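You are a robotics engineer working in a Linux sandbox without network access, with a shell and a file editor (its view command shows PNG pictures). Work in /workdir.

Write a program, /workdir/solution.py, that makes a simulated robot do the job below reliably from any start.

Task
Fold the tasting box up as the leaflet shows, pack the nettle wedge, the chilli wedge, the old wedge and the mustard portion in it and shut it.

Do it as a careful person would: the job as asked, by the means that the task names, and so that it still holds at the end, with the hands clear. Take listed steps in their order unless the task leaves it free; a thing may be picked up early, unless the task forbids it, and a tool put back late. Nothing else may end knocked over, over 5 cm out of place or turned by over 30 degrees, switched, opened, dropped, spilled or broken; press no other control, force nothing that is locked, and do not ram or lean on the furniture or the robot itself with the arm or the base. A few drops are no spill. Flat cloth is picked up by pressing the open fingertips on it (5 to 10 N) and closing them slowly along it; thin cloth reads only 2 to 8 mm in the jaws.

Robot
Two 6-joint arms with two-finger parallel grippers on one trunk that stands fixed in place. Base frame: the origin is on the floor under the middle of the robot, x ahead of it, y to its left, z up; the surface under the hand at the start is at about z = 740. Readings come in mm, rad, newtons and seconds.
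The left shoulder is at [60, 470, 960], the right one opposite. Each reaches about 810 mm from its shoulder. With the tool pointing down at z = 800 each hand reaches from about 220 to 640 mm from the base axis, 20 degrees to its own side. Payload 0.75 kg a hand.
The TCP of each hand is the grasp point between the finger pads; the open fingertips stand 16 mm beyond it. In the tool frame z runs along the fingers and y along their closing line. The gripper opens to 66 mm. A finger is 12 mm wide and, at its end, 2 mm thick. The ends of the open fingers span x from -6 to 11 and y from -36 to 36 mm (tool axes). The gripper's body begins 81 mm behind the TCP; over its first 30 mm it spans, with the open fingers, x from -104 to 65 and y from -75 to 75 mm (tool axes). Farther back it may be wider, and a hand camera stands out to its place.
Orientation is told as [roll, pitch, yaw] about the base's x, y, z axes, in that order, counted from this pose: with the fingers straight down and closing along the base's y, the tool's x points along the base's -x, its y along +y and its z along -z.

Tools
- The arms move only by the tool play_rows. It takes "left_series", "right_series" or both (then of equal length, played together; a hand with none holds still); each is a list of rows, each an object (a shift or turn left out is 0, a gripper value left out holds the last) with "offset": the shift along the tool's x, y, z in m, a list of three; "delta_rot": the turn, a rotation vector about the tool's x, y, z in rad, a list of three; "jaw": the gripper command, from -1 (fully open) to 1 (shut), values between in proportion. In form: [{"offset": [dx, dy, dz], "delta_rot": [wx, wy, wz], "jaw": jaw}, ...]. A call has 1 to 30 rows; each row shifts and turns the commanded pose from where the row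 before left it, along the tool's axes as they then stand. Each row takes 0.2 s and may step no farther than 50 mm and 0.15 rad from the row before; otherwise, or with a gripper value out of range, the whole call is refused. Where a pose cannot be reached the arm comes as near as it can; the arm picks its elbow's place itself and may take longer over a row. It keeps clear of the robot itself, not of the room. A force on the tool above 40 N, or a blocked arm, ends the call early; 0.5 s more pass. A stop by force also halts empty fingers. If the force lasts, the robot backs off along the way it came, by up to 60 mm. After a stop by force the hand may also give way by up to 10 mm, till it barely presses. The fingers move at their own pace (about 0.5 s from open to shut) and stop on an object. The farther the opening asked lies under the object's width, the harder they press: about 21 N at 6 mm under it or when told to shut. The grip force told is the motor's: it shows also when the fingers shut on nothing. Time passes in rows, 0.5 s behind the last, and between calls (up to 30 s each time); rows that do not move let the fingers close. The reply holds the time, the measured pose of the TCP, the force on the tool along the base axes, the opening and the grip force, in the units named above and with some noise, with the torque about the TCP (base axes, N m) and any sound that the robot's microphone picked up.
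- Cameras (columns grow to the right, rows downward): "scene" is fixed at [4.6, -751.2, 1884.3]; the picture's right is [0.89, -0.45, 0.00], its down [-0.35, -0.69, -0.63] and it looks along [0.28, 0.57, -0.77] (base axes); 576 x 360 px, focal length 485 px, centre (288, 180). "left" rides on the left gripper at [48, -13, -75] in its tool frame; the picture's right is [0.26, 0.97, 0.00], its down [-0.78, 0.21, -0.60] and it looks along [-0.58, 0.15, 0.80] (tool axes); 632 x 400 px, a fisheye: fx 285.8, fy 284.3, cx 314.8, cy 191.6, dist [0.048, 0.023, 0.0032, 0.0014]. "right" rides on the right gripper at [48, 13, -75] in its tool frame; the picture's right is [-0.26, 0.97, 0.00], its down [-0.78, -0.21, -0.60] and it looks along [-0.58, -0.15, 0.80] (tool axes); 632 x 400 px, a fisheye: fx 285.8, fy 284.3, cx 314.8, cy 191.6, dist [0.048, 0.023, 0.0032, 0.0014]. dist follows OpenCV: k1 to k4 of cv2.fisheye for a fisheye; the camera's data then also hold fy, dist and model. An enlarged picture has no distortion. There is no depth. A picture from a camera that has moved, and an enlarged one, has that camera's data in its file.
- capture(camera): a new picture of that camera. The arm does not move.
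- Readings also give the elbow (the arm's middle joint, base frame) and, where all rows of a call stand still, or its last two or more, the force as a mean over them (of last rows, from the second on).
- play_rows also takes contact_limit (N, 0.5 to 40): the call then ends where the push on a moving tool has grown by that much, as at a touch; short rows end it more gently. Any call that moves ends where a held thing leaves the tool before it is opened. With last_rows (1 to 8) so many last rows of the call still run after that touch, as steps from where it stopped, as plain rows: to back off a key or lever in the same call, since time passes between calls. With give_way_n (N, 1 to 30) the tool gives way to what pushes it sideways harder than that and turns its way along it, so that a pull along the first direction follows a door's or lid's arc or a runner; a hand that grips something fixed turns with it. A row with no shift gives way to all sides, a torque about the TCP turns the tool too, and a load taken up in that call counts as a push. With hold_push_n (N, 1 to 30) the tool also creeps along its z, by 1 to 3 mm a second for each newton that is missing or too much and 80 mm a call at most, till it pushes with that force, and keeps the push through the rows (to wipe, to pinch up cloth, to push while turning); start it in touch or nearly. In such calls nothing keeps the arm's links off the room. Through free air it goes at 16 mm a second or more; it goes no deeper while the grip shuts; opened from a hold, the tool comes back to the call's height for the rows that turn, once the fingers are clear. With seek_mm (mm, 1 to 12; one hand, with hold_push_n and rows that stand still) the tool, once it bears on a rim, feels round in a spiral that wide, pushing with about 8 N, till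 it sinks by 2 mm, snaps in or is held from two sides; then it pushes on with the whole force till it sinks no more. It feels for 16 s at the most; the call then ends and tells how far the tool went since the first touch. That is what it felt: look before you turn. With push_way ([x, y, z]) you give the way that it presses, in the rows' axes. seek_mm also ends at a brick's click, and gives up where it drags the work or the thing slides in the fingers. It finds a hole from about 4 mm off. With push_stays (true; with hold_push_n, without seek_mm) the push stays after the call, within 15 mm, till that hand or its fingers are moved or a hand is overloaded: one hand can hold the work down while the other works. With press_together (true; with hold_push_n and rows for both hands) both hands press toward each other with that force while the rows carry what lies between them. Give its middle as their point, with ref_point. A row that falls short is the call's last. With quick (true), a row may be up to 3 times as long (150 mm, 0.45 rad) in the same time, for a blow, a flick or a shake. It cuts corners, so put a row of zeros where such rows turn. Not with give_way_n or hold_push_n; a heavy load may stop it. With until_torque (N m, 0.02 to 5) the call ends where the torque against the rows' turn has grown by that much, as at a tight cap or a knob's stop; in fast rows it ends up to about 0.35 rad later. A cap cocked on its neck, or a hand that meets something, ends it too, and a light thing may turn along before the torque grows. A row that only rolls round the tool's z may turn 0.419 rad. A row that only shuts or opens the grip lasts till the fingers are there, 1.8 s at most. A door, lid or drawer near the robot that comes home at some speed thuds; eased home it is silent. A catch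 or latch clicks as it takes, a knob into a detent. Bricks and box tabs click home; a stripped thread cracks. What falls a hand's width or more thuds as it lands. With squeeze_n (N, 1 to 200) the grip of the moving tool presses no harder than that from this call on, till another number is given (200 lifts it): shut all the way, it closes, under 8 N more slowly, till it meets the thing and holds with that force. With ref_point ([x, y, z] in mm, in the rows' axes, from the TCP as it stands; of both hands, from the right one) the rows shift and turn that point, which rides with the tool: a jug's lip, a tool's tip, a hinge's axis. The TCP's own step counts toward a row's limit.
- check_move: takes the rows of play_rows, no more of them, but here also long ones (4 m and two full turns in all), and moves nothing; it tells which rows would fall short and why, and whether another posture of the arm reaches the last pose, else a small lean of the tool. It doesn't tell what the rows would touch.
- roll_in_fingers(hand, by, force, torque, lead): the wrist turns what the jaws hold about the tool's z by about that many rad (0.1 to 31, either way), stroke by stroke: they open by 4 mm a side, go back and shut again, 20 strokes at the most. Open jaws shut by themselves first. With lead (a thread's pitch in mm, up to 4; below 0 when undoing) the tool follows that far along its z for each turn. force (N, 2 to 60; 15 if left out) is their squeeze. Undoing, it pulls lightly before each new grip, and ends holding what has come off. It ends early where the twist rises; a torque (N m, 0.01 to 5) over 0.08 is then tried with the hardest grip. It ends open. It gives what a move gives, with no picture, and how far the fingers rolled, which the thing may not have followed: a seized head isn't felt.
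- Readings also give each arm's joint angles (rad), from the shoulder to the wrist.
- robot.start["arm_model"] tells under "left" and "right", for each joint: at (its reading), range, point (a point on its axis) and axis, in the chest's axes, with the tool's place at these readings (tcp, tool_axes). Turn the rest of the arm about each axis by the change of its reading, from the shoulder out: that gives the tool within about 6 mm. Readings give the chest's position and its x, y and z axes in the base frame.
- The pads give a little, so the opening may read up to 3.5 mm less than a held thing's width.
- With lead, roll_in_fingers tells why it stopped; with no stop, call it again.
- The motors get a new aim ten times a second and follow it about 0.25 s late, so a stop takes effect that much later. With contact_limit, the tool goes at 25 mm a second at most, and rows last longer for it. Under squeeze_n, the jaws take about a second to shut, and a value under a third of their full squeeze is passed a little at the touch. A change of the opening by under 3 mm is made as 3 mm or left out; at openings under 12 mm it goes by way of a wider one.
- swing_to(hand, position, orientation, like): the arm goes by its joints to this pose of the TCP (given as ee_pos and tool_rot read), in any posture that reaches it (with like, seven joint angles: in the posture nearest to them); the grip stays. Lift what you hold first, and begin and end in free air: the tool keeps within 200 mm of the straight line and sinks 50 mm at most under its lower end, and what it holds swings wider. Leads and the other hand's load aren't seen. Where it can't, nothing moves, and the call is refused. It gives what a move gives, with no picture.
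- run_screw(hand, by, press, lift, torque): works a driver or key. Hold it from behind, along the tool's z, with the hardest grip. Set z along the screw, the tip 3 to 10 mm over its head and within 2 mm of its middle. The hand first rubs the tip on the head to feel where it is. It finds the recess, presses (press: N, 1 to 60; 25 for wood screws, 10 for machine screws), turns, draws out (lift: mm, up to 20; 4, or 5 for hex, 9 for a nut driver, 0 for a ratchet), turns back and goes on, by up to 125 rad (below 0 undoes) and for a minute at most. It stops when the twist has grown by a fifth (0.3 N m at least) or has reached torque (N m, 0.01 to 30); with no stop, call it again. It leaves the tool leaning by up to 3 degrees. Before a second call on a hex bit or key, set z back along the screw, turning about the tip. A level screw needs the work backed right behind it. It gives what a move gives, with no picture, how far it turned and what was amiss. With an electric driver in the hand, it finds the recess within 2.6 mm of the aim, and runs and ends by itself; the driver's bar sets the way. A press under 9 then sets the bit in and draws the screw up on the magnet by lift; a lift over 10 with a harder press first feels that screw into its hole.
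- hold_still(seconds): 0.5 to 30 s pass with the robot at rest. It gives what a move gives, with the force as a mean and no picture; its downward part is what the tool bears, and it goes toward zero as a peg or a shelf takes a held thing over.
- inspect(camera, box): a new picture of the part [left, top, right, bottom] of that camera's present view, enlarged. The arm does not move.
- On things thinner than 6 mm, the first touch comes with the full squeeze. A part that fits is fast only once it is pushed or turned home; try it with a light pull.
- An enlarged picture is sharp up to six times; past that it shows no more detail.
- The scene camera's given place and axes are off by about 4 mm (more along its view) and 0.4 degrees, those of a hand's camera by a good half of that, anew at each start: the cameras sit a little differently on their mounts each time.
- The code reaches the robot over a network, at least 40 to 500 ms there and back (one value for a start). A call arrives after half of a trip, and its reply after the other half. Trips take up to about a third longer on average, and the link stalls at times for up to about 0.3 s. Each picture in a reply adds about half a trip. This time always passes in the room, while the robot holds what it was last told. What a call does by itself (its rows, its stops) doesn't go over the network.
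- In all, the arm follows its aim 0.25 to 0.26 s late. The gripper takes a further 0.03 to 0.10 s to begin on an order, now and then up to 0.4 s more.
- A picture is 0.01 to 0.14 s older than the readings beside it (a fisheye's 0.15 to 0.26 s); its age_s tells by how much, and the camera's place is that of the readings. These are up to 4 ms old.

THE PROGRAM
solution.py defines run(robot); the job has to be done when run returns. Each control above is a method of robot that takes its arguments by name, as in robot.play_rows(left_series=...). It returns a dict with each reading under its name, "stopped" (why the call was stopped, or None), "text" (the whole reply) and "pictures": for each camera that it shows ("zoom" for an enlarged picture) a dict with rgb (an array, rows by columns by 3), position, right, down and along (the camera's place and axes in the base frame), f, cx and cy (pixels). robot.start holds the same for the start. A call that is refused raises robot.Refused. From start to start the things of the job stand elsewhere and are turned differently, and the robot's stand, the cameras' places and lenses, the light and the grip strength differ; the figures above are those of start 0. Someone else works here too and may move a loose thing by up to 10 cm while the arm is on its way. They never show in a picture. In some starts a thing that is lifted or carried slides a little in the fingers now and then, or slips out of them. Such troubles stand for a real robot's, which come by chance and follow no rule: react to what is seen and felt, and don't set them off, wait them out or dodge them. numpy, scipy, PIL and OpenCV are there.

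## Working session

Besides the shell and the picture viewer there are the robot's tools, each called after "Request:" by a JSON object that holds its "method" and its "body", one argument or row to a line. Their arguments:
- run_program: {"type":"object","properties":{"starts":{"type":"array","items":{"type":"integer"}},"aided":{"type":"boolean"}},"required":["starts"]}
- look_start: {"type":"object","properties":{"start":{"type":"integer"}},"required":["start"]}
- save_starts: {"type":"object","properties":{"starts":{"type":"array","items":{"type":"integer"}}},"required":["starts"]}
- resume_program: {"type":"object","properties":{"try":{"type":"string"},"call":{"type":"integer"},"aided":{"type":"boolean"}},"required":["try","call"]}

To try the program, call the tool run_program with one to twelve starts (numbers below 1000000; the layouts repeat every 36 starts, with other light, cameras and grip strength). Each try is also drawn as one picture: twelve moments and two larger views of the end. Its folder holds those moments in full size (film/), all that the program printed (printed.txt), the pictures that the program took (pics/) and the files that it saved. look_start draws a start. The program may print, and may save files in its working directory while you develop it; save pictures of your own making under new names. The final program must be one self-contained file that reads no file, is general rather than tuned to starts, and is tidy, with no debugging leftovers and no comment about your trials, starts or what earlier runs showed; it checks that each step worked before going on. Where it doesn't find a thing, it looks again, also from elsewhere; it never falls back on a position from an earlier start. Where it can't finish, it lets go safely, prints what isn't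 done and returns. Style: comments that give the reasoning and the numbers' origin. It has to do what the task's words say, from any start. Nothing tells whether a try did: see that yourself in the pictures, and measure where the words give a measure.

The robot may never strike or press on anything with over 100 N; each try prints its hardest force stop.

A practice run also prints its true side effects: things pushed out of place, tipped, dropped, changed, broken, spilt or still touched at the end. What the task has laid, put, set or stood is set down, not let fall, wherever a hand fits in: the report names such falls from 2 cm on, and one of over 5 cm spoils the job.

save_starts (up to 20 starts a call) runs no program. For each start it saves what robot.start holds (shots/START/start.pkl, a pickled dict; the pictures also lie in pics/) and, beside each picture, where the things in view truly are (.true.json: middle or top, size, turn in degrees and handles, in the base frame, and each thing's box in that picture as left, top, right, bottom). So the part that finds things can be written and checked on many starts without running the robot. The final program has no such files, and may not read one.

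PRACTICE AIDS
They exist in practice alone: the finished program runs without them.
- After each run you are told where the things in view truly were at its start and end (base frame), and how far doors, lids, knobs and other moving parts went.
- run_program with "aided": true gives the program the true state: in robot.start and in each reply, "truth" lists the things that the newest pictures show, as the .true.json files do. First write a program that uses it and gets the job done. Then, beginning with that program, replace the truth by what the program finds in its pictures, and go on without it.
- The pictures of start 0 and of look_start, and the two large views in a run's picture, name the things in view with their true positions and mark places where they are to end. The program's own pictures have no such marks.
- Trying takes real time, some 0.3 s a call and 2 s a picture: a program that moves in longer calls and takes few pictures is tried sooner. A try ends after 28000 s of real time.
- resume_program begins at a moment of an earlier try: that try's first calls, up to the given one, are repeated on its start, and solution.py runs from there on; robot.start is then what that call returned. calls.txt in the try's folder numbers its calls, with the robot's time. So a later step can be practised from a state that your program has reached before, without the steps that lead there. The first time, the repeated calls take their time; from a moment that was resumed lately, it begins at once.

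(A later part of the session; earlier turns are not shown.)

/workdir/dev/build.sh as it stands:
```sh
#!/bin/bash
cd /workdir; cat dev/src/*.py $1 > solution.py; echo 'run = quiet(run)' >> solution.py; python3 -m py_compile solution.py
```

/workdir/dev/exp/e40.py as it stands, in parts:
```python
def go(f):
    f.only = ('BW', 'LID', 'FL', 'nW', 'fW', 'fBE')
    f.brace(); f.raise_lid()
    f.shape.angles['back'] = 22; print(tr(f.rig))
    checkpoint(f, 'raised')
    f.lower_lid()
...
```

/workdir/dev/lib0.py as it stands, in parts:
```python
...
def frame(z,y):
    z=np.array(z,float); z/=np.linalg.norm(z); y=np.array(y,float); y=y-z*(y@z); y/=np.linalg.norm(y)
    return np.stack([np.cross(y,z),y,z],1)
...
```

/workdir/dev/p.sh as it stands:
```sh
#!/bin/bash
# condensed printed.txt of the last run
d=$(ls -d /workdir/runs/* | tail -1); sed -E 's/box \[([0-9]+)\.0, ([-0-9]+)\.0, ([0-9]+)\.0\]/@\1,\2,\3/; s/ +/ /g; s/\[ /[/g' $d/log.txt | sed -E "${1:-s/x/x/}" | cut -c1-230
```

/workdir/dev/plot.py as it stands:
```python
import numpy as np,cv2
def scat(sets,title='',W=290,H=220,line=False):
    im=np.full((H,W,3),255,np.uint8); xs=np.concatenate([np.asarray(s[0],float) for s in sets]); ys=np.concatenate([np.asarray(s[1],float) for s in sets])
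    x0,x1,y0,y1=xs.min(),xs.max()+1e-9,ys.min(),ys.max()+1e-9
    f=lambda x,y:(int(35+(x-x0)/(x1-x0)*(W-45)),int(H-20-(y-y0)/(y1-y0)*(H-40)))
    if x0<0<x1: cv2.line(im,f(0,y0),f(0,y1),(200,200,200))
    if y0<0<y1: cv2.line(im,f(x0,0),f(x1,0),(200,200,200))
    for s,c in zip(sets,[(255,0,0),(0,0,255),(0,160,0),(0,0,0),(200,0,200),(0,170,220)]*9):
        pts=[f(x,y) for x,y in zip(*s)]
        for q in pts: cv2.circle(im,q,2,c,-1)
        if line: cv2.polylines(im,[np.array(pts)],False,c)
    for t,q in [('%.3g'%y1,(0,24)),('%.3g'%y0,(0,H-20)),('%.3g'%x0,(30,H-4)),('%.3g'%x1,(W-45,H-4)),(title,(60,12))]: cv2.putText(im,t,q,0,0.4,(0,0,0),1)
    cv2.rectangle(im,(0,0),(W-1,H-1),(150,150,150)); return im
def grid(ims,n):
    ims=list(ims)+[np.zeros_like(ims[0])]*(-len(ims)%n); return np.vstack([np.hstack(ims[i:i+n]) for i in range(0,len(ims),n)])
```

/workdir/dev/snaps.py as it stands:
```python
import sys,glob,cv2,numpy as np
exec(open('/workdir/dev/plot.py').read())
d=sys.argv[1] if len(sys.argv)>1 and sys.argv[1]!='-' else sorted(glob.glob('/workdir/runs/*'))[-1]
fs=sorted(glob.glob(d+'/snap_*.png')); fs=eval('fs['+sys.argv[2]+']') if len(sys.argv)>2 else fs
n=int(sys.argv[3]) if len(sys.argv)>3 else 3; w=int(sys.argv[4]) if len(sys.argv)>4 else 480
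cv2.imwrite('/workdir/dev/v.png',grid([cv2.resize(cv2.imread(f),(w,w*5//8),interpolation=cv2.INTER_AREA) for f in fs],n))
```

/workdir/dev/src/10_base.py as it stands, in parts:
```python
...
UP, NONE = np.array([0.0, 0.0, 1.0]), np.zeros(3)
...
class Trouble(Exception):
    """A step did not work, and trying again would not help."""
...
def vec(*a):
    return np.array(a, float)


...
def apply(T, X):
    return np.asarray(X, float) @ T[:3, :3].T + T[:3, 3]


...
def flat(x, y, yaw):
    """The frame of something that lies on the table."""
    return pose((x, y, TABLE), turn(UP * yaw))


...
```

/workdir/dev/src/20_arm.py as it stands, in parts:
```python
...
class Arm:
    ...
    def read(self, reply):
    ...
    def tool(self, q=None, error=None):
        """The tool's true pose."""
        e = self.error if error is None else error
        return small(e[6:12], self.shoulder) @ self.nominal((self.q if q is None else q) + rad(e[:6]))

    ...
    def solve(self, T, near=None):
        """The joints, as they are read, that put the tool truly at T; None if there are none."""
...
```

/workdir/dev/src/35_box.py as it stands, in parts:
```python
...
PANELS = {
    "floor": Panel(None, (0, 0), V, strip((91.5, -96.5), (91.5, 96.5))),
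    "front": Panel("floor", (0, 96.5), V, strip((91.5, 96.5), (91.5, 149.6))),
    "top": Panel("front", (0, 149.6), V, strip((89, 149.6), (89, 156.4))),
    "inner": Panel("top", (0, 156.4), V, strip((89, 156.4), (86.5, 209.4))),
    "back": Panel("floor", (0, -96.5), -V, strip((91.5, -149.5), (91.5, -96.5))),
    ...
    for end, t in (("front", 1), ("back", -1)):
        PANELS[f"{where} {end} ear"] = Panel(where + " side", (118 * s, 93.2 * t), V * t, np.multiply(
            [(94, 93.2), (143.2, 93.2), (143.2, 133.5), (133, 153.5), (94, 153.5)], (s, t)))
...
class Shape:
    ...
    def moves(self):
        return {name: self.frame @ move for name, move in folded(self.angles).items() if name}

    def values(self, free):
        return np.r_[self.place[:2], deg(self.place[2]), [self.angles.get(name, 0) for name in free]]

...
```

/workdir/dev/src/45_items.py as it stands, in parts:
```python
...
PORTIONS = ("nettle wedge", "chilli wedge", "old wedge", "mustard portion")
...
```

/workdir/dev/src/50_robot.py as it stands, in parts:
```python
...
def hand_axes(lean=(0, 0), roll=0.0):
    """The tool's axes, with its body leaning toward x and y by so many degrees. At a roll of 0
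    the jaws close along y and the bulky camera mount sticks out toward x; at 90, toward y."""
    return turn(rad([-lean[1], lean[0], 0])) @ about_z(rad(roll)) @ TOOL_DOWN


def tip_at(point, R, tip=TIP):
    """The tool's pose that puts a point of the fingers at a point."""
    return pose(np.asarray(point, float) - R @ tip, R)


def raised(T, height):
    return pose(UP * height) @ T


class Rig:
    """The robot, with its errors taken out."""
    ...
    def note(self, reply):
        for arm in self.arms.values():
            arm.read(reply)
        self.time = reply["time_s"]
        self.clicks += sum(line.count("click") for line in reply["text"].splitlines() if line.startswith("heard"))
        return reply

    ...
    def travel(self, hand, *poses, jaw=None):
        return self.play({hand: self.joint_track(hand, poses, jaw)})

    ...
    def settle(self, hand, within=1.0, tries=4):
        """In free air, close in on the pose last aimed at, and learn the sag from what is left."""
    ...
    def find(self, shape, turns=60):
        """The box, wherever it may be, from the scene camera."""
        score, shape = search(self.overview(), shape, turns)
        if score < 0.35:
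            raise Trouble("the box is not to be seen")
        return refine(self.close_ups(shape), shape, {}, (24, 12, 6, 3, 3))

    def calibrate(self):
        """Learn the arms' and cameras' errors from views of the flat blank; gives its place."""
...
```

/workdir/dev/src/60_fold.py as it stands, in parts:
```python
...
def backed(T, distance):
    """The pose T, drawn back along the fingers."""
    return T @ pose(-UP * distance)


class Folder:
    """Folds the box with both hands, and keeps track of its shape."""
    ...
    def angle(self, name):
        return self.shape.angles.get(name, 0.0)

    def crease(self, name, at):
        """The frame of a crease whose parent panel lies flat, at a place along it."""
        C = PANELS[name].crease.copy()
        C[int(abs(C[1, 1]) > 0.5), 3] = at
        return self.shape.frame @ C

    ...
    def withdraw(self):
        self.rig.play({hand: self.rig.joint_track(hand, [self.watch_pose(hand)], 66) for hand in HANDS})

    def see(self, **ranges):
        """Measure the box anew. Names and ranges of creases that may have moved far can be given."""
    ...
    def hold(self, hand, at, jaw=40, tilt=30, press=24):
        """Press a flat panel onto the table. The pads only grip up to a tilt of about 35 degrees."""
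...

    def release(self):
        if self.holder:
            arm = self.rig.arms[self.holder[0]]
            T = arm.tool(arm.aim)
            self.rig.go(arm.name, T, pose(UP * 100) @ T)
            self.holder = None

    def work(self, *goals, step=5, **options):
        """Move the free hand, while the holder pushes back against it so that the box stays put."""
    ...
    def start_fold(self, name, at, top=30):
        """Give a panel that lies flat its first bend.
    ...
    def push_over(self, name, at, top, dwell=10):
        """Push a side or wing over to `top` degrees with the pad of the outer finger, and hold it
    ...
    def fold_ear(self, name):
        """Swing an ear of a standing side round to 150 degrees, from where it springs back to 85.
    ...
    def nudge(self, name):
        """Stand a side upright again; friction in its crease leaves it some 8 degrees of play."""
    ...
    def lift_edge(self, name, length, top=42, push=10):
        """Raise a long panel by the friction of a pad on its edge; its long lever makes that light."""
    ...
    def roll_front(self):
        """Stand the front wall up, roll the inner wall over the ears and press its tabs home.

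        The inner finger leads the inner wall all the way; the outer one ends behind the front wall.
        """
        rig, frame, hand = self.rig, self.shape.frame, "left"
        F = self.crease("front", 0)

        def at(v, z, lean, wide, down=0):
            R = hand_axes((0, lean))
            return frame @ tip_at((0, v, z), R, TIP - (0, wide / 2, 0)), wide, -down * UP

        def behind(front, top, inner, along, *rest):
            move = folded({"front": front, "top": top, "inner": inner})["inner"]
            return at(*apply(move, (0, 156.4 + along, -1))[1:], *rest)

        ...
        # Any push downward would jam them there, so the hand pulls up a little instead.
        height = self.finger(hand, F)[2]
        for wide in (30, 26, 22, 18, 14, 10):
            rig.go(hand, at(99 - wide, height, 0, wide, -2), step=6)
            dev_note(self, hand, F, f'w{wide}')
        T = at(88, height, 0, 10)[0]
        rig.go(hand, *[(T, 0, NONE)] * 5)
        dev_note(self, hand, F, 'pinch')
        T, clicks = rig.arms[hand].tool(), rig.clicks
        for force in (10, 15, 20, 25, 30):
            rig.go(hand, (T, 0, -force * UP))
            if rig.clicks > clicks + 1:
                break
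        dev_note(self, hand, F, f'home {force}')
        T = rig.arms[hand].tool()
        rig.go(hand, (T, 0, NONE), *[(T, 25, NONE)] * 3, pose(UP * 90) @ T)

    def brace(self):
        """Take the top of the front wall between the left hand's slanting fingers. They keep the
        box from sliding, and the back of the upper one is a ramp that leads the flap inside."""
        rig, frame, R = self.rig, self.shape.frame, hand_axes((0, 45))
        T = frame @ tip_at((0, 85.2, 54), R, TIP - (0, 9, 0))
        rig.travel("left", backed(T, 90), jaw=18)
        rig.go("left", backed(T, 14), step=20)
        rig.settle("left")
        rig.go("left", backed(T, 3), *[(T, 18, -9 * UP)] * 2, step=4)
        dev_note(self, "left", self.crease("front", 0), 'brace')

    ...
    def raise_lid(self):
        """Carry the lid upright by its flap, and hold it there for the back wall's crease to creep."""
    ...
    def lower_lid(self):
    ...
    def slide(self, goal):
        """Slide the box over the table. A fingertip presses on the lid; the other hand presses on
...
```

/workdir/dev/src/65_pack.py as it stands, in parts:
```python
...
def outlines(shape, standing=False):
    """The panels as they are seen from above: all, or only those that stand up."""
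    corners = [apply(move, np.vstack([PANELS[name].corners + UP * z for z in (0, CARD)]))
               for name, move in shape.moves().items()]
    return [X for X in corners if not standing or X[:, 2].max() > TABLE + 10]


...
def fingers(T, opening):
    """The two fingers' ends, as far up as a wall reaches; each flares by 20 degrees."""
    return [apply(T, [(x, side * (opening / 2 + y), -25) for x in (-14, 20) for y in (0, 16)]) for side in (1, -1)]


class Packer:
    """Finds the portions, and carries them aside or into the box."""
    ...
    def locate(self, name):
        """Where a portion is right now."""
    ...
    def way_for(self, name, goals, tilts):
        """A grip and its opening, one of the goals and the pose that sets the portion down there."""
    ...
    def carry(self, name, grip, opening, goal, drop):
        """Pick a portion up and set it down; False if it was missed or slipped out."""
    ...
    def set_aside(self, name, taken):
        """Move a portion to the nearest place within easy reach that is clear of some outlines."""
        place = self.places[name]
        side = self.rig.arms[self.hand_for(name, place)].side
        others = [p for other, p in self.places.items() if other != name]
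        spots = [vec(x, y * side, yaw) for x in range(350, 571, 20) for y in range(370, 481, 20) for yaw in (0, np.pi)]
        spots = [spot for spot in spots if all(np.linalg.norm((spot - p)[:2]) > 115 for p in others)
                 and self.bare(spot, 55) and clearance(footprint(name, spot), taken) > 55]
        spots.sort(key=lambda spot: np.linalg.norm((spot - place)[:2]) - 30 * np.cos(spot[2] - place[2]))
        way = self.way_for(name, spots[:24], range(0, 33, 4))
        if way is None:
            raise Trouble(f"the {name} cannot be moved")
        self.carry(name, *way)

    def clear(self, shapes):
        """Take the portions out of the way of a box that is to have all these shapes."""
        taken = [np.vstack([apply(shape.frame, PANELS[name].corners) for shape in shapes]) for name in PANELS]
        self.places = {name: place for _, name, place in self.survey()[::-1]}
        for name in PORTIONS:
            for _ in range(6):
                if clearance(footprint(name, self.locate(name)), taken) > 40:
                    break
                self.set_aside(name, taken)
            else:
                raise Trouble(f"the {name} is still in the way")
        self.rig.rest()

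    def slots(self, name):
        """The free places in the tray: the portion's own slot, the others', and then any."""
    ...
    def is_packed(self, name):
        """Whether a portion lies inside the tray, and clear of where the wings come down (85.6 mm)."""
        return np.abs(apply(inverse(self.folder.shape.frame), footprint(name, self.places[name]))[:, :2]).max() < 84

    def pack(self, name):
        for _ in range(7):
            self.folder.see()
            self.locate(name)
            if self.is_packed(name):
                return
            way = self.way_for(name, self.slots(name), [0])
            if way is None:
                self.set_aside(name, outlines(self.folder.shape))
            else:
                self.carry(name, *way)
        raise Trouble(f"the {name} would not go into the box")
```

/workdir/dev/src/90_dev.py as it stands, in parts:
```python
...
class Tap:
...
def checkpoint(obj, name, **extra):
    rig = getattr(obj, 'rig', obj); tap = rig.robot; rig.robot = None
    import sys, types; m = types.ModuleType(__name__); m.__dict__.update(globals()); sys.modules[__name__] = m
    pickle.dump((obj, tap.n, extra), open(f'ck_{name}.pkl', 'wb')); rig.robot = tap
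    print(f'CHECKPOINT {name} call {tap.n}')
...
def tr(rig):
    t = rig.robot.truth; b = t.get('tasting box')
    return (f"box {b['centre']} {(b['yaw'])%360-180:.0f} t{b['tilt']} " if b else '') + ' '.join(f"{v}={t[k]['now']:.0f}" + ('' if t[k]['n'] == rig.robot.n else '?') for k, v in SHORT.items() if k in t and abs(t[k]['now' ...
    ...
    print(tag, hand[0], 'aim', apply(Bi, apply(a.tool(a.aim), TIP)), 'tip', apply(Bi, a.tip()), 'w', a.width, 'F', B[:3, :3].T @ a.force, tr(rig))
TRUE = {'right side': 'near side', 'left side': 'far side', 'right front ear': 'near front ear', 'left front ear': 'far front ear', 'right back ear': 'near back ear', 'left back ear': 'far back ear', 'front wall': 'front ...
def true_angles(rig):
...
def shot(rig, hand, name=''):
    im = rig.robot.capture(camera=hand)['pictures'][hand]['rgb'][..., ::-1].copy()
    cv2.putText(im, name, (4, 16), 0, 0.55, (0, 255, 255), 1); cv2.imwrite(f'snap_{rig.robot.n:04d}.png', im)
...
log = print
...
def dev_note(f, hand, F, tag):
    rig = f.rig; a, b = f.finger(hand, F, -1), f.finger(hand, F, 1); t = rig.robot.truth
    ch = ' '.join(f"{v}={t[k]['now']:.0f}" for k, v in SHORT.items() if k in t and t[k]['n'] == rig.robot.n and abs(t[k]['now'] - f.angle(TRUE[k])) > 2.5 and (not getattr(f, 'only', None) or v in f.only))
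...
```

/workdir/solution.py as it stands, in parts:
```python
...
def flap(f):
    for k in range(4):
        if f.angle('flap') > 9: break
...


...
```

Request:
{"method": "resume_program", "body": {
  "try": "074_start12",
  "call": 781,
  "aided": true
}}

```text
start 12: the program ran to its end; ended at 1665 s after 49 calls; force stops 2, the hardest at 48 N; side effects: wj chilli was dropped, not set down; chilli wedge was let fall 7 cm into its place; picture: runs/075_start12/film.png
truly, at the start (base frame, mm): tasting box middle [476.0, 30.0, 741.0], turned -176.0 degrees; nettle wedge middle [631.0, 374.0, 752.0], turned 144.0 degrees; tasting box inside top [476.0, 28.0, 743.0], turned -176.0 degrees; chilli wedge middle [477.0, 384.0, 752.0], turned 13.0 degrees; old wedge middle [637.0, -422.0, 752.0], turned 125.0 degrees; mustard portion middle [459.0, -405.0, 752.0], turned -174.0 degrees; tasting box right front ear middle [349.0, 143.0, 741.0], turned to -0.0 degrees (shut 90.0, open 0.0); tasting box wall top middle [464.0, 182.0, 741.0], turned to -0.0 degrees (shut 90.0, open 0.0); tasting box right back ear middle [367.0, -101.0, 741.0], turned to 0.0 degrees (shut 90.0, open 0.0); tasting box inner wall middle [462.0, 212.0, 741.0], turned to -0.0 degrees (shut 90.0, open 0.0); tasting box front wall middle [466.0, 153.0, 741.0], turned to -0.0 degrees (shut 90.0, open 0.0); tasting box right lid wing middle [386.0, -222.0, 741.0], turned to 0.0 degrees (shut 90.0, open 0.0); tasting box right side middle [358.0, 21.0, 741.0], turned to 0.0 degrees (shut 90.0, open 0.0); tasting box back wall middle [485.0, -93.0, 741.0], turned to -0.0 degrees (shut 90.0, open 0.0); tasting box lid middle [494.0, -211.0, 741.0], turned to 0.0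 degrees (shut 90.0, open 0.0); tasting box left front ear middle [584.0, 161.0, 741.0], turned to -0.0 degrees (shut 90.0, open 0.0)
truly, at the end (base frame, mm): tasting box middle [380.0, 103.0, 741.0], turned -180.0 degrees; nettle wedge middle [412.0, 131.0, 755.0], turned 47.0 degrees; tasting box inside top [380.0, 101.0, 743.0], turned -180.0 degrees; chilli wedge middle [339.0, 141.0, 756.0], turned 157.0 degrees; old wedge middle [419.0, 52.0, 755.0], turned -44.0 degrees; mustard portion middle [343.0, 44.0, 755.0], turned 54.0 degrees; tasting box wall top middle [380.0, 197.0, 795.0], turned to 89.5 degrees (shut 90.0, open 0.0); tasting box lid flap middle [383.0, -252.0, 742.0], turned to 0.0 degrees (shut 90.0, open 0.0); tasting box lid middle [382.0, -138.0, 741.0], turned to -0.0 degrees (shut 90.0, open 0.0); tasting box inner wall middle [380.0, 193.0, 768.0], turned to 89.7 degrees (shut 90.0, open 0.0); tasting box front wall middle [380.0, 200.0, 768.0], turned to 89.5 degrees (shut 90.0, open 0.0); tasting box right lid wing middle [274.0, -142.0, 742.0], turned to 0.0 degrees (shut 90.0, open 0.0); tasting box left lid wing middle [490.0, -141.0, 742.0], turned to 0.3 degrees (shut 90.0, open 0.0); tasting box left front ear middle [442.0, 197.0, 768.0], turned to 89.6 degrees (shut 90.0, open 0.0); tasting box left side middle [472.0, 104.0, 768.0], turned to 89.9 degrees (shut 90.0, open 0.0); tasting box right side middle [289.0, 102.0, 768.0], turned to 90.1 degrees (shut 90.0, open 0.0)
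truly, parts that move: tasting box right front ear turns from 90 (shut) to 0 (open) degrees: -0 at the start, -0 to -0 on the way, -0 at the end; tasting box wall top turns from 90 (shut) to 0 (open) degrees: -0 at the start, -0 to 90.5 on the way, 89.5 at the end; tasting box right back ear turns from 90 (shut) to 0 (open) degrees: 0 at the start, 0 to 82.4 on the way, 81.8 at the end; tasting box inner wall turns from 90 (shut) to 0 (open) degrees: -0 at the start, -0 to 99.4 on the way, 89.7 at the end; tasting box front wall turns from 90 (shut) to 0 (open) degrees: -0 at the start, -0 to 90 on the way, 89.5 at the end; tasting box right lid wing turns from 90 (shut) to 0 (open) degrees: 0 at the start, 0 to 0 on the way, 0 at the end; tasting box right side turns from 90 (shut) to 0 (open) degrees: 0 at the start, 0 to 90.1 on the way, 90.1 at the end; tasting box back wall turns from 90 (shut) to 0 (open) degrees: -0 at the start, -0.4 to -0 on the way, 0 at the end
1664.5 {'lid flap': 0.0, 'lid': -0.0, 'back wall': 0.0} box [380.0, 103.0, 741.0] 0 t0 nS=90 fS=90 fFE=90 nBE=82? fBE=82? FW=90 WT=90 IW=90
```

```bash
cd /workdir; dev/p.sh 's/in\([^)]*\) //' | cut -c1-170; python3 dev/snaps.py - :4 2 560
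```

```text
 brace: out(23.2,80.7) g0 F[-140.9 -115. -126.2] fBE=82 FL=0
 lifted: out(254.6,85.6) g14 F[-18.9 10.4 -14.5] fBE=82 FL=0
 lifted: out(232.1,130.8) g14 F[-17.3 9.3 -8.5] fBE=82 FL=0
 lifted: out(200.0,172.3) g14 F[-18.3 11.1 -7. ] fBE=82 FL=0
 lifted: out(158.7,204.3) g14 F[-19.7 11.9 -3.4] fBE=82 FL=0
 lifted: out(112.5,227.1) g14 F[-25.1 16.1 -0.9] fBE=82 FL=0
 lifted: out(61.8,240.0) g14 F[-36.4 24.8 3. ] fBE=82 fW=0
 back: out(196.3,171.9) g15 F[-18. 11.2 -7.9] fBE=82 FL=0
 let go: out(226.5,233.7) g0 F[-18.7 10.7 -4.8] fBE=82 FL=0
@380,103,741 0 t0 nS=90 fS=90 nBE=82 fBE=82 FW=90 WT=90 IW=90
CHECKPOINT raised call 800
 up 27: out(207.4,98.4) g26 F[-29.4 16.8 -16.7] fBE=82 BW=0 FL=0
 up 50: out(143.2,155.9) g26 F[-34.7 22.4 -18.4] fBE=82 BW=0 FL=0
 up 65: out(83.3,159.0) g26 F[-40.3 26.1 -20.4] fBE=82 BW=0 FL=0
 up 78: out(41.4,152.8) g26 F[-46.5 29.7 -23. ] fBE=82 BW=0 fW=0
 up 90: out(3.7,150.5) g26 F[-53.8 33.9 -25.5] fBE=82 BW=0 fW=0
 lid 25: out(-13.9,146.9) g26 F[-52.8 32.8 -26.3] fBE=82 BW=0 fW=0
 lid 35: out(-28.9,137.4) g25 F[-50.8 30.8 -25.7] fBE=82 BW=0 fW=0
 lid 45: out(-42.1,126.6) g26 F[-50.9 30.5 -27. ] fBE=82 BW=0
 lid 55: out(-52.8,113.3) g26 F[-49.9 29.5 -27.7] fBE=82 BW=0
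 lid 62: out(-59.2,102.7) g26 F[-47.4 27.7 -27.5] fBE=82 BW=0
 lid 68: out(-63.7,92.7) g26 F[-46.5 27.3 -28.2] fBE=82 BW=0
 lid 73: out(-66.0,83.3) g26 F[-46.1 26.8 -28.7] fBE=82 BW=0 fW=0
 lid 78: out(-66.9,73.4) g26 F[-47.1 27.4 -29.7] fBE=82 BW=0 fW=0
 lid 82: out(-67.8,67.2) g26 F[-47.7 27.7 -31. ] fBE=82 BW=0 fW=0
CHECKPOINT horn call 819
 horn out: out(-68.6,67.2) g26 F[-46.5 26.9 -30.2] fBE=82 BW=0 fW=0
 pressed: out(-62.9,42.1) g26 F[-47.2 27.2 -35.4] fBE=82 BW=0 nW=0 fW=0
 free: out(-72.8,137.7) g25 F[-42.7 24.9 -21.5] fBE=82 BW=0 fW=0
1633.1 {'lid flap': 0.0, 'lid': -0.0, 'back wall': 0.0} @380,103,741 0 t0 nS=90 fS=90 fFE=90 nBE=82? fBE=82? FW=90 WT=90 IW=90
1648.8 {'lid flap': 0.0, 'lid': -0.0, 'back wall': 0.0} @380,103,741 0 t0 nS=90 fS=90 fFE=90 nBE=82? fBE=82? FW=90 WT=90 IW=90
1664.5 {'lid flap': 0.0, 'lid': -0.0, 'back wall': 0.0} @380,103,741 0 t0 nS=90 fS=90 fFE=90 nBE=82? fBE=82? FW=90 WT=90 IW=90
```

View /workdir/dev/v.png

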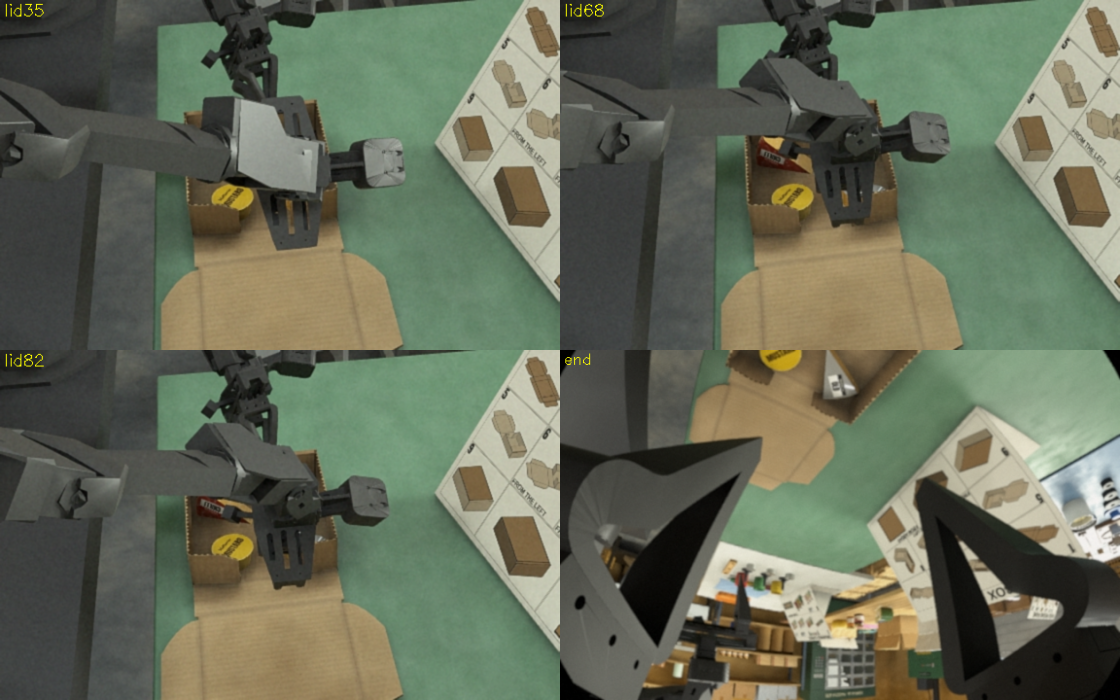

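```bash
cd /workdir
python3 - <<'EOF'
p='/workdir/dev/src/65_pack.py'; s=open(p).read()
s=s.replace('''    def clear(self, shapes):
        """Take the portions out of the way of a box that is to have all these shapes."""
        taken = [np.vstack([apply(shape.frame, PANELS[name].corners) for shape in shapes]) for name in PANELS]
''','''    def clear(self, taken):
        """Take the portions out of the outlines that the box and the hands are going to need."""
''').replace("self.locate(name)), taken) > 40:","self.locate(name)), taken) > 22:").replace("taken) > 55]","taken) > 33]")
s=s[:s.index("    def pack(self")]+'''    def pack(self, name):
        """A portion that has slipped into the tray is picked up again, and set down properly."""
        set_down = False
        for _ in range(8):
            self.folder.see()
            self.locate(name)
            if set_down and self.is_packed(name):
                return
            way = self.way_for(name, self.slots(name), [0])
            if way is None:
                self.set_aside(name, outlines(self.folder.shape))
            set_down = way is not None and self.carry(name, *way)
        raise Trouble(f"the {name} would not go into the box")
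'''
open(p,'w').write(s)
p='/workdir/dev/src/60_fold.py'; s=open(p).read()
s=s.replace('''        rig, frame, hand = self.rig, self.shape.frame, "left"
        F = self.crease("front", 0)
''','''        rig, frame, hand = self.rig, self.shape.frame, "left"
        F, clicks = self.crease("front", 0), self.rig.clicks
''').replace("T, clicks = rig.arms[hand].tool(), rig.clicks","T = rig.arms[hand].tool()")
s=s.replace('''    def brace(self):''','''    def press_top(self, u):
        """Press on the top of the front wall, which drives the tabs fully into their slots."""
        rig, R = self.rig, self.shape.frame[:3, :3] @ hand_axes(roll=-90)
        T = tip_at(apply(self.shape.frame, (u, 91, 56)), R)
        rig.travel("left", raised(T, 50), jaw=20)
        rig.go("left", raised(T, 10), step=15)
        rig.settle("left")
        for force in (0, 8, 16, 24):
            rig.go("left", *[(T, 20, -force * UP)] * 2, step=5)
            dev_note(self, "left", self.crease("front", 0), f'top {force}')
        rig.go("left", T, raised(T, 60))

    def brace(self):''')
s=s.replace('''    def release(self):''','''    def back_off(self):
        """After a stop: open both hands, and draw them back along their fingers."""
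        rig, self.holder = self.rig, None
        for hand, arm in rig.arms.items():
            T, wide = arm.tool(), min(arm.width + 10, 66)
            rig.go(hand, *[(T, wide, NONE)] * 3, squeeze_n=200)
            rig.travel(hand, next(B for B in (backed(T, 70), backed(T, 35), T) if arm.solve(B) is not None))

    def release(self):''')
open(p,'w').write(s)
EOF
cat > dev/src/70_job.py <<'EOF'


# ---------------------------------------------------------------------------------------------
# The job
# ---------------------------------------------------------------------------------------------

# The places of the box at which both hands reach all that a part of the work needs.
TRAY_PLACE, PACK_PLACE, LID_PLACE, SHUT_PLACE = vec(400, 60, 0), vec(380, 25, 0), vec(400, 150, 0), vec(385, 0, 0)
LOCKED = {"top": 88, "inner": 92, "near front ear": 90, "far front ear": 90}


class Job:
    def __init__(self, rig):
        self.rig = rig
        self.box = self.packer = None

    def until(self, done, act, tries, failure, **ranges):
        """Act and look until a test passes. `ranges` are those of the creases that the act moves."""
        for attempt in range(tries):
            if done():
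                return
            try:
                act(attempt)
                self.box.release()
            except Stopped as why:
                log('   STOPPED', why)
                self.box.back_off()
            self.box.see(**ranges)
        if not done():
            raise Trouble(failure)

    def bring(self, goal, middle, within=6):
        box = self.box
        box.middle = middle
        self.until(lambda: np.abs((box.shape.place - goal) * (1, 1, 200)).max() < within,
                   lambda _: box.slide(goal), 5, "the box would not slide into place")

    def for_arm(self, hand, place):
        """A place, shifted by the error of the foot of the arm whose reach it tests."""
        return place + np.r_[self.rig.arms[hand].error[6:8], 0]

    def prepare(self):
        self.box = Folder(self.rig, self.rig.calibrate())
        self.packer = Packer(self.box)
        goal = self.for_arm("left", TRAY_PLACE)
        places = [*np.linspace(self.box.shape.place, goal, 5)[1:], PACK_PLACE]
        taken = [np.vstack([apply(flat(*place), panel.corners) for place in places]) for panel in PANELS.values()]
        # The left hand lies low beyond the blank's end when it lifts the front wall.
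        self.packer.clear(taken + [apply(flat(*goal), [(u, v, 0) for u in (-30, 30) for v in (200, 262)])])
        self.box.shape = self.rig.find(self.box.shape)
        self.bring(goal, 0, 5)

    def stand_up(self, name, hand, lift, push, top, least, **others):
        """Fold a side, wing or flap. `lift` and `push` are where to hold, and where along the crease to work."""
        box = self.box

        def start(_):
            box.hold(hand, lift[0], jaw=56, press=26)
            box.start_fold(name, lift[1])

        def finish(attempt):
            box.hold(hand, push[0], press=24)
            box.push_over(name, push[1], top + 3 * attempt)

        self.until(lambda: box.angle(name) > 8, start, 5, f"the {name} would not lift", **{name: (-3, 45)})
        self.until(lambda: box.angle(name) > least, finish, 3, f"the {name} would not stay up", **{name: (5, 110)}, **others)

    def sides(self):
        for where in ("far", "near"):
            self.stand_up(where + " side", "right", ((0, -15), 70), ((0, 22), 43), 152, 82,
                          **{f"{where} {end} ear": (-60, 20) for end in ("front", "back")})

    def ears(self):
        box, sides = self.box, {"far side": (70, 100), "near side": (70, 100)}
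        for end, hand, spot, jaw in (("back", "left", (0, 50), 60), ("front", "right", (0, -35), 50)):
            ears = [f"{where} {end} ear" for where in ("far", "near")]

            def fold(_):
                box.hold(hand, spot, jaw=jaw, tilt=22, press=22)
                for ear in ears:
                    if box.angle(ear) < 70:
                        box.fold_ear(ear)
                for side in sides if end == "front" else ():
                    box.nudge(side)

            self.until(lambda: min(map(box.angle, ears)) > 70, fold, 3, f"the {end} ears would not stay in",
                       **sides, **dict.fromkeys(ears, (-40, 120)))

    def front(self):
        box = self.box

        def lift(_):
            box.hold("right", (0, -35), jaw=50, tilt=22)
            box.lift_edge("front", 109.5)

        self.until(lambda: box.angle("front") > 6, lift, 5, "the front wall would not lift", front=(-3, 45))
        checkpoint(self, 'edge')
        clicks = self.rig.clicks
        box.hold("right", (0, -35), jaw=50, tilt=22)
        box.roll_front()
        box.press_top(0)
        box.release()
        if self.rig.clicks < clicks + 2:
            raise Trouble("the inner wall's tabs have not clicked home")
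        box.shape.angles.update(LOCKED, front=89.5)
        box.fixed = list(LOCKED)
        box.see(front=(40, 95))

    def pack(self):
        self.bring(PACK_PLACE, 0, 10)
        for name in PORTIONS:
            self.packer.pack(name)

    def wings(self):
        self.bring(self.for_arm("right", LID_PLACE), -225, 8)
        for where in ("far", "near"):
            self.stand_up(where + " wing", "left", ((0, -195), -280), ((0, -232), -255), 157, 85)
        self.stand_up("flap", "left", ((0, -195), 0), ((0, -240), 0), 125, 55)

    def shut(self):
        box = self.box
        self.bring(SHUT_PLACE, -50, 10)
        checkpoint(self, 'back')
        box.only = ('BW', 'LID', 'FL', 'nW', 'fW', 'fBE', 'WT')
        box.brace()
        box.raise_lid()
        box.shape.angles['back'] = 22
        box.lower_lid()
EOF
cat > dev/exp/e41.py <<'EOF'
def run(robot):
    rig = Rig(Tap(robot)); rig.mute = True; job = Job(rig)
    for step in (job.prepare, job.sides, job.ears, job.front, job.pack, job.wings, job.shut):
        step(); checkpoint(job, step.__name__)
    job.box.withdraw()
    for k in range(3):
        rig.note(rig.robot.hold_still(seconds=10)); shot(rig, 'left', 'end'); print(rig.time, tr(rig)[24:])
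EOF
dev/build.sh dev/exp/e41.py
```

```text
(no output)
```

Request:
{"method": "run_program", "body": {
  "starts": [13,33,0,21],
  "aided": true
}}

```text
start 13: the program ran to its end; ended at 1735 s after 845 calls; force stops 0; side effects: none; picture: runs/076_start13/film.png
truly, at the start (base frame, mm): tasting box middle [413.0, 60.0, 741.0], turned -178.0 degrees; nettle wedge middle [641.0, 305.0, 752.0], turned 8.0 degrees; tasting box inside top [413.0, 58.0, 743.0], turned -178.0 degrees; chilli wedge middle [595.0, 455.0, 752.0], turned -127.0 degrees; old wedge middle [450.0, -440.0, 752.0], turned 29.0 degrees; mustard portion middle [578.0, -346.0, 752.0], turned -155.0 degrees; tasting box lid middle [422.0, -181.0, 741.0], turned to 0.0 degrees (shut 90.0, open 0.0); tasting box right lid wing middle [315.0, -189.0, 741.0], turned to 0.0 degrees (shut 90.0, open 0.0); tasting box back wall middle [418.0, -63.0, 741.0], turned to -0.0 degrees (shut 90.0, open 0.0); tasting box right back ear middle [300.0, -67.0, 741.0], turned to 0.0 degrees (shut 90.0, open 0.0); tasting box lid flap middle [427.0, -295.0, 741.0], turned to 0.0 degrees (shut 90.0, open 0.0); tasting box left lid wing middle [530.0, -180.0, 741.0], turned to 0.0 degrees (shut 90.0, open 0.0); tasting box wall top middle [407.0, 213.0, 741.0], turned to -0.0 degrees (shut 90.0, open 0.0); tasting box inner wall middle [405.0, 242.0, 741.0], turned to -0.0 degrees (shut 90.0, open 0.0); tasting box front wall middle [408.0, 183.0, 741.0], turned to -0.0 degrees (shut 90.0, open 0.0); tasting box right front ear middle [290.0, 177.0, 741.0], turned to -0.0 degrees (shut 90.0, open 0.0)
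truly, at the end (base frame, mm): tasting box middle [386.0, 24.0, 741.0], turned -180.0 degrees; nettle wedge middle [421.0, 62.0, 755.0], turned 44.0 degrees; tasting box inside top [386.0, 22.0, 743.0], turned -180.0 degrees; chilli wedge middle [349.0, 61.0, 755.0], turned 137.0 degrees; old wedge middle [431.0, 23.0, 755.0], turned -2.0 degrees; mustard portion middle [342.0, 13.0, 755.0], turned 58.0 degrees; tasting box lid flap middle [387.0, -103.0, 950.0], turned to 72.9 degrees (shut 90.0, open 0.0); tasting box lid middle [387.0, -123.0, 852.0], turned to 69.2 degrees (shut 90.0, open 0.0); tasting box right lid wing middle [301.0, -102.0, 855.0], turned to 92.9 degrees (shut 90.0, open 0.0); tasting box left lid wing middle [472.0, -102.0, 855.0], turned to 93.4 degrees (shut 90.0, open 0.0); tasting box wall top middle [386.0, 118.0, 795.0], turned to 89.9 degrees (shut 90.0, open 0.0); tasting box front wall middle [386.0, 121.0, 768.0], turned to 89.5 degrees (shut 90.0, open 0.0); tasting box right side middle [295.0, 24.0, 768.0], turned to 89.1 degrees (shut 90.0, open 0.0); tasting box back wall middle [387.0, -98.0, 751.0], turned to 20.4 degrees (shut 90.0, open 0.0); tasting box right back ear middle [323.0, -63.0, 768.0], turned to 103.4 degrees (shut 90.0, open 0.0); tasting box left side middle [478.0, 24.0, 768.0], turned to 89.6 degrees (shut 90.0, open 0.0)
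truly, parts that move: tasting box lid turns from 90 (shut) to 0 (open) degrees: 0 at the start, 0 to 115.3 on the way, 69.2 at the end; tasting box right lid wing turns from 90 (shut) to 0 (open) degrees: 0 at the start, 0 to 156.3 on the way, 92.9 at the end; tasting box back wall turns from 90 (shut) to 0 (open) degrees: -0 at the start, -0.2 to 20.4 on the way, 20.4 at the end; tasting box right back ear turns from 90 (shut) to 0 (open) degrees: 0 at the start, -48.8 to 153.6 on the way, 103.4 at the end; tasting box lid flap turns from 90 (shut) to 0 (open) degrees: 0 at the start, 0 to 122.7 on the way, 72.9 at the end; tasting box left lid wing turns from 90 (shut) to 0 (open) degrees: 0 at the start, 0 to 157.5 on the way, 93.4 at the end; tasting box wall top turns from 90 (shut) to 0 (open) degrees: -0 at the start, -0.1 to 97.5 on the way, 89.9 at the end; tasting box inner wall turns from 90 (shut) to 0 (open) degrees: -0 at the start, -1.6 to 99.1 on the way, 89.4 at the end
1734.5  0 t0 nS=89 fS=90? nFE=90 fFE=90 nBE=80? fBE=171? FW=90 WT=90 IW=89 LID=69 nW=93 fW=93 FL=73

start 33: the program ran to its end; ended at 176 s after 111 calls; force stops 0; side effects: none; picture: runs/076_start33/film.png
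truly, at the start (base frame, mm): tasting box middle [382.0, 36.0, 741.0], turned 179.0 degrees; nettle wedge middle [610.0, 443.0, 752.0], turned -72.0 degrees; tasting box inside top [381.0, 34.0, 743.0], turned 179.0 degrees; chilli wedge middle [277.0, 322.0, 752.0], turned -84.0 degrees; old wedge middle [648.0, -295.0, 752.0], turned 108.0 degrees; mustard portion middle [619.0, -426.0, 752.0], turned 146.0 degrees; tasting box wall top middle [385.0, 189.0, 741.0], turned to -0.0 degrees (shut 90.0, open 0.0); tasting box inner wall middle [386.0, 218.0, 741.0], turned to -0.0 degrees (shut 90.0, open 0.0); tasting box front wall middle [385.0, 159.0, 741.0], turned to -0.0 degrees (shut 90.0, open 0.0); tasting box right front ear middle [267.0, 161.0, 741.0], turned to -0.0 degrees (shut 90.0, open 0.0); tasting box left front ear middle [503.0, 156.0, 741.0], turned to -0.0 degrees (shut 90.0, open 0.0); tasting box right side middle [263.0, 39.0, 741.0], turned to 0.0 degrees (shut 90.0, open 0.0); tasting box left side middle [500.0, 33.0, 741.0], turned to 0.0 degrees (shut 90.0, open 0.0); tasting box right back ear middle [261.0, -84.0, 741.0], turned to 0.0 degrees (shut 90.0, open 0.0); tasting box back wall middle [378.0, -87.0, 741.0], turned to -0.0 degrees (shut 90.0, open 0.0); tasting box right lid wing middle [268.0, -206.0, 741.0], turned to 0.0 degrees (shut 90.0, open 0.0)
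truly, at the end (base frame, mm): tasting box middle [382.0, 36.0, 741.0], turned 179.0 degrees; nettle wedge middle [610.0, 443.0, 752.0], turned -72.0 degrees; tasting box inside top [381.0, 34.0, 743.0], turned 179.0 degrees; chilli wedge middle [277.0, 322.0, 752.0], turned -84.0 degrees; old wedge middle [648.0, -295.0, 752.0], turned 108.0 degrees; mustard portion middle [619.0, -426.0, 752.0], turned 146.0 degrees; tasting box lid flap middle [373.0, -319.0, 741.0], turned to 0.0 degrees (shut 90.0, open 0.0); tasting box inner wall middle [386.0, 218.0, 741.0], turned to -0.0 degrees (shut 90.0, open 0.0); tasting box lid middle [376.0, -205.0, 741.0], turned to 0.0 degrees (shut 90.0, open 0.0); tasting box right lid wing middle [268.0, -206.0, 741.0], turned to 0.0 degrees (shut 90.0, open 0.0); tasting box wall top middle [385.0, 189.0, 741.0], turned to -0.0 degrees (shut 90.0, open 0.0); tasting box front wall middle [385.0, 159.0, 741.0], turned to -0.0 degrees (shut 90.0, open 0.0); tasting box left lid wing middle [483.0, -211.0, 741.0], turned to 0.0 degrees (shut 90.0, open 0.0); tasting box right front ear middle [267.0, 161.0, 741.0], turned to -0.0 degrees (shut 90.0, open 0.0); tasting box left front ear middle [503.0, 156.0, 741.0], turned to -0.0 degrees (shut 90.0, open 0.0); tasting box back wall middle [378.0, -87.0, 741.0], turned to -0.0 degrees (shut 90.0, open 0.0)
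truly, parts that move: tasting box wall top turns from 90 (shut) to 0 (open) degrees: -0 at the start, -0 to -0 on the way, -0 at the end; tasting box inner wall turns from 90 (shut) to 0 (open) degrees: -0 at the start, -0 to -0 on the way, -0 at the end; tasting box front wall turns from 90 (shut) to 0 (open) degrees: -0 at the start, -0 to -0 on the way, -0 at the end; tasting box right front ear turns from 90 (shut) to 0 (open) degrees: -0 at the start, -0 to -0 on the way, -0 at the end; tasting box left front ear turns from 90 (shut) to 0 (open) degrees: -0 at the start, -0 to -0 on the way, -0 at the end; tasting box right side turns from 90 (shut) to 0 (open) degrees: 0 at the start, 0 to 0 on the way, 0 at the end; tasting box left side turns from 90 (shut) to 0 (open) degrees: 0 at the start, 0 to 0 on the way, 0 at the end; tasting box right back ear turns from 90 (shut) to 0 (open) degrees: 0 at the start, 0 to 0 on the way, 0 at the end
   look nettle wedge [613.5 433.5] [(0.62, 'net', [614.0, 435.0, 288.0])]
EXC Trouble('the chilli wedge is not to be found') [('run', 1941), ('prepare', 1712), ('clear', 1631), ('locate', 1522)]

start 0: the program ran to its end; ended at 946 s after 451 calls; force stops 0; side effects: none; picture: runs/076_start0/film.png
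truly, at the start (base frame, mm): tasting box middle [350.0, 127.0, 741.0], turned -164.0 degrees; nettle wedge middle [540.0, 332.0, 752.0], turned -100.0 degrees; tasting box inside top [351.0, 126.0, 743.0], turned -164.0 degrees; chilli wedge middle [288.0, 472.0, 752.0], turned -60.0 degrees; old wedge middle [564.0, -279.0, 752.0], turned -173.0 degrees; mustard portion middle [281.0, -340.0, 752.0], turned -65.0 degrees; tasting box right lid wing middle [316.0, -138.0, 741.0], turned to 0.0 degrees (shut 90.0, open 0.0); tasting box lid middle [419.0, -104.0, 741.0], turned to 0.0 degrees (shut 90.0, open 0.0); tasting box right back ear middle [272.0, -24.0, 741.0], turned to 0.0 degrees (shut 90.0, open 0.0); tasting box back wall middle [385.0, 9.0, 741.0], turned to -0.0 degrees (shut 90.0, open 0.0); tasting box front wall middle [316.0, 245.0, 741.0], turned to -0.0 degrees (shut 90.0, open 0.0); tasting box wall top middle [307.0, 274.0, 741.0], turned to -0.0 degrees (shut 90.0, open 0.0); tasting box left front ear middle [429.0, 278.0, 741.0], turned to -0.0 degrees (shut 90.0, open 0.0); tasting box inner wall middle [299.0, 302.0, 741.0], turned to 0.0 degrees (shut 90.0, open 0.0); tasting box left side middle [464.0, 161.0, 741.0], turned to 0.0 degrees (shut 90.0, open 0.0); tasting box lid flap middle [451.0, -213.0, 741.0], turned to 0.0 degrees (shut 90.0, open 0.0)
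truly, at the end (base frame, mm): tasting box middle [399.0, 66.0, 742.0], turned -178.0 degrees; nettle wedge middle [540.0, 332.0, 752.0], turned -100.0 degrees; tasting box inside top [399.0, 65.0, 743.0], turned -178.0 degrees; chilli wedge middle [288.0, 472.0, 752.0], turned -60.0 degrees; old wedge middle [560.0, -372.0, 752.0], turned -180.0 degrees; mustard portion middle [350.0, -434.0, 752.0], turned -65.0 degrees; tasting box inner wall middle [396.0, 169.0, 798.0], turned to 52.4 degrees (shut 90.0, open 0.0); tasting box wall top middle [395.0, 195.0, 786.0], turned to 57.0 degrees (shut 90.0, open 0.0); tasting box front wall middle [396.0, 180.0, 762.0], turned to 51.0 degrees (shut 90.0, open 0.0); tasting box right front ear middle [334.0, 159.0, 768.0], turned to 87.4 degrees (shut 90.0, open 0.0); tasting box left front ear middle [458.0, 163.0, 768.0], turned to 87.0 degrees (shut 90.0, open 0.0); tasting box left back ear middle [463.0, -27.0, 768.0], turned to 86.5 degrees (shut 90.0, open 0.0); tasting box right back ear middle [339.0, -32.0, 768.0], turned to 83.7 degrees (shut 90.0, open 0.0); tasting box right side middle [307.0, 64.0, 768.0], turned to 90.1 degrees (shut 90.0, open 0.0); tasting box left side middle [490.0, 69.0, 768.0], turned to 89.7 degrees (shut 90.0, open 0.0); tasting box back wall middle [402.0, -57.0, 741.0], turned to -0.0 degrees (shut 90.0, open 0.0)
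truly, parts that move: tasting box right lid wing turns from 90 (shut) to 0 (open) degrees: 0 at the start, 0 to 0 on the way, 0 at the end; tasting box lid turns from 90 (shut) to 0 (open) degrees: 0 at the start, 0 to 0 on the way, -0 at the end; tasting box right back ear turns from 90 (shut) to 0 (open) degrees: 0 at the start, -45.8 to 152.5 on the way, 83.7 at the end; tasting box back wall turns from 90 (shut) to 0 (open) degrees: -0 at the start, -0 to 0.1 on the way, -0 at the end; tasting box front wall turns from 90 (shut) to 0 (open) degrees: -0 at the start, -0 to 90.5 on the way, 51 at the end; tasting box wall top turns from 90 (shut) to 0 (open) degrees: -0 at the start, -0.6 to 97.5 on the way, 57 at the end; tasting box left front ear turns from 90 (shut) to 0 (open) degrees: -0 at the start, -54.9 to 157.3 on the way, 87 at the end; tasting box inner wall turns from 90 (shut) to 0 (open) degrees: 0 at the start, -1.6 to 89.6 on the way, 52.4 at the end
  top 24: in(-6.5,56.2) out(-6.4,56.1) g0 F[  1.9   1.2 -22.6] nFE=88 fFE=88 nBE=84 FW=52 WT=58 IW=62
EXC Trouble("the inner wall's tabs have not clicked home") [('run', 1941), ('front', 1767)]

start 21: the program ran to its end; ended at 1577 s after 771 calls; force stops 0; side effects: none; picture: runs/076_start21/film.png
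truly, at the start (base frame, mm): tasting box middle [406.0, 74.0, 741.0], turned 153.0 degrees; nettle wedge middle [477.0, 370.0, 752.0], turned 145.0 degrees; tasting box inside top [405.0, 73.0, 743.0], turned 153.0 degrees; chilli wedge middle [322.0, 412.0, 752.0], turned -116.0 degrees; old wedge middle [557.0, -402.0, 752.0], turned 85.0 degrees; mustard portion middle [464.0, -352.0, 752.0], turned 117.0 degrees; tasting box right front ear middle [355.0, 237.0, 741.0], turned to -0.0 degrees (shut 90.0, open 0.0); tasting box right side middle [300.0, 127.0, 741.0], turned to 0.0 degrees (shut 90.0, open 0.0); tasting box front wall middle [461.0, 185.0, 741.0], turned to -0.0 degrees (shut 90.0, open 0.0); tasting box wall top middle [475.0, 211.0, 741.0], turned to -0.0 degrees (shut 90.0, open 0.0); tasting box inner wall middle [488.0, 238.0, 741.0], turned to -0.0 degrees (shut 90.0, open 0.0); tasting box lid middle [298.0, -141.0, 741.0], turned to 0.0 degrees (shut 90.0, open 0.0); tasting box back wall middle [351.0, -36.0, 741.0], turned to -0.0 degrees (shut 90.0, open 0.0); tasting box right lid wing middle [200.0, -96.0, 741.0], turned to 0.0 degrees (shut 90.0, open 0.0); tasting box right back ear middle [246.0, 18.0, 741.0], turned to 0.0 degrees (shut 90.0, open 0.0); tasting box left lid wing middle [393.0, -193.0, 741.0], turned to 0.0 degrees (shut 90.0, open 0.0)
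truly, at the end (base frame, mm): tasting box middle [379.0, 27.0, 741.0], turned 180.0 degrees; nettle wedge middle [413.0, 64.0, 755.0], turned 43.0 degrees; tasting box inside top [379.0, 25.0, 743.0], turned 180.0 degrees; chilli wedge middle [345.0, 65.0, 755.0], turned 135.0 degrees; old wedge middle [423.0, 23.0, 755.0], turned 0.0 degrees; mustard portion middle [343.0, 10.0, 755.0], turned -31.0 degrees; tasting box lid flap middle [378.0, -77.0, 946.0], turned to 73.3 degrees (shut 90.0, open 0.0); tasting box lid middle [378.0, -109.0, 851.0], turned to 75.7 degrees (shut 90.0, open 0.0); tasting box right lid wing middle [292.0, -87.0, 853.0], turned to 93.7 degrees (shut 90.0, open 0.0); tasting box left lid wing middle [464.0, -89.0, 853.0], turned to 92.6 degrees (shut 90.0, open 0.0); tasting box wall top middle [380.0, 121.0, 795.0], turned to 87.0 degrees (shut 90.0, open 0.0); tasting box inner wall middle [380.0, 117.0, 769.0], turned to 92.2 degrees (shut 90.0, open 0.0); tasting box front wall middle [380.0, 124.0, 768.0], turned to 89.5 degrees (shut 90.0, open 0.0); tasting box right side middle [287.0, 28.0, 768.0], turned to 89.0 degrees (shut 90.0, open 0.0); tasting box back wall middle [378.0, -95.0, 751.0], turned to 20.7 degrees (shut 90.0, open 0.0); tasting box left side middle [471.0, 26.0, 768.0], turned to 89.0 degrees (shut 90.0, open 0.0)
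truly, parts that move: tasting box right front ear turns from 90 (shut) to 0 (open) degrees: -0 at the start, -45.7 to 154.2 on the way, 89.6 at the end; tasting box right side turns from 90 (shut) to 0 (open) degrees: 0 at the start, 0 to 151.1 on the way, 89 at the end; tasting box front wall turns from 90 (shut) to 0 (open) degrees: -0 at the start, -0 to 90.5 on the way, 89.5 at the end; tasting box wall top turns from 90 (shut) to 0 (open) degrees: -0 at the start, -0.1 to 98.1 on the way, 87 at the end; tasting box inner wall turns from 90 (shut) to 0 (open) degrees: -0 at the start, -1.4 to 100.1 on the way, 92.2 at the end; tasting box lid turns from 90 (shut) to 0 (open) degrees: 0 at the start, 0 to 122.7 on the way, 75.7 at the end; tasting box back wall turns from 90 (shut) to 0 (open) degrees: -0 at the start, -0.2 to 20.7 on the way, 20.7 at the end; tasting box right lid wing turns from 90 (shut) to 0 (open) degrees: 0 at the start, 0 to 157.6 on the way, 93.7 at the end
1577.1  0 t0 nS=89 fS=89? nFE=90 fFE=90 nBE=80? fBE=167? FW=90 WT=87 IW=92 LID=76 nW=94 fW=93 FL=73
```

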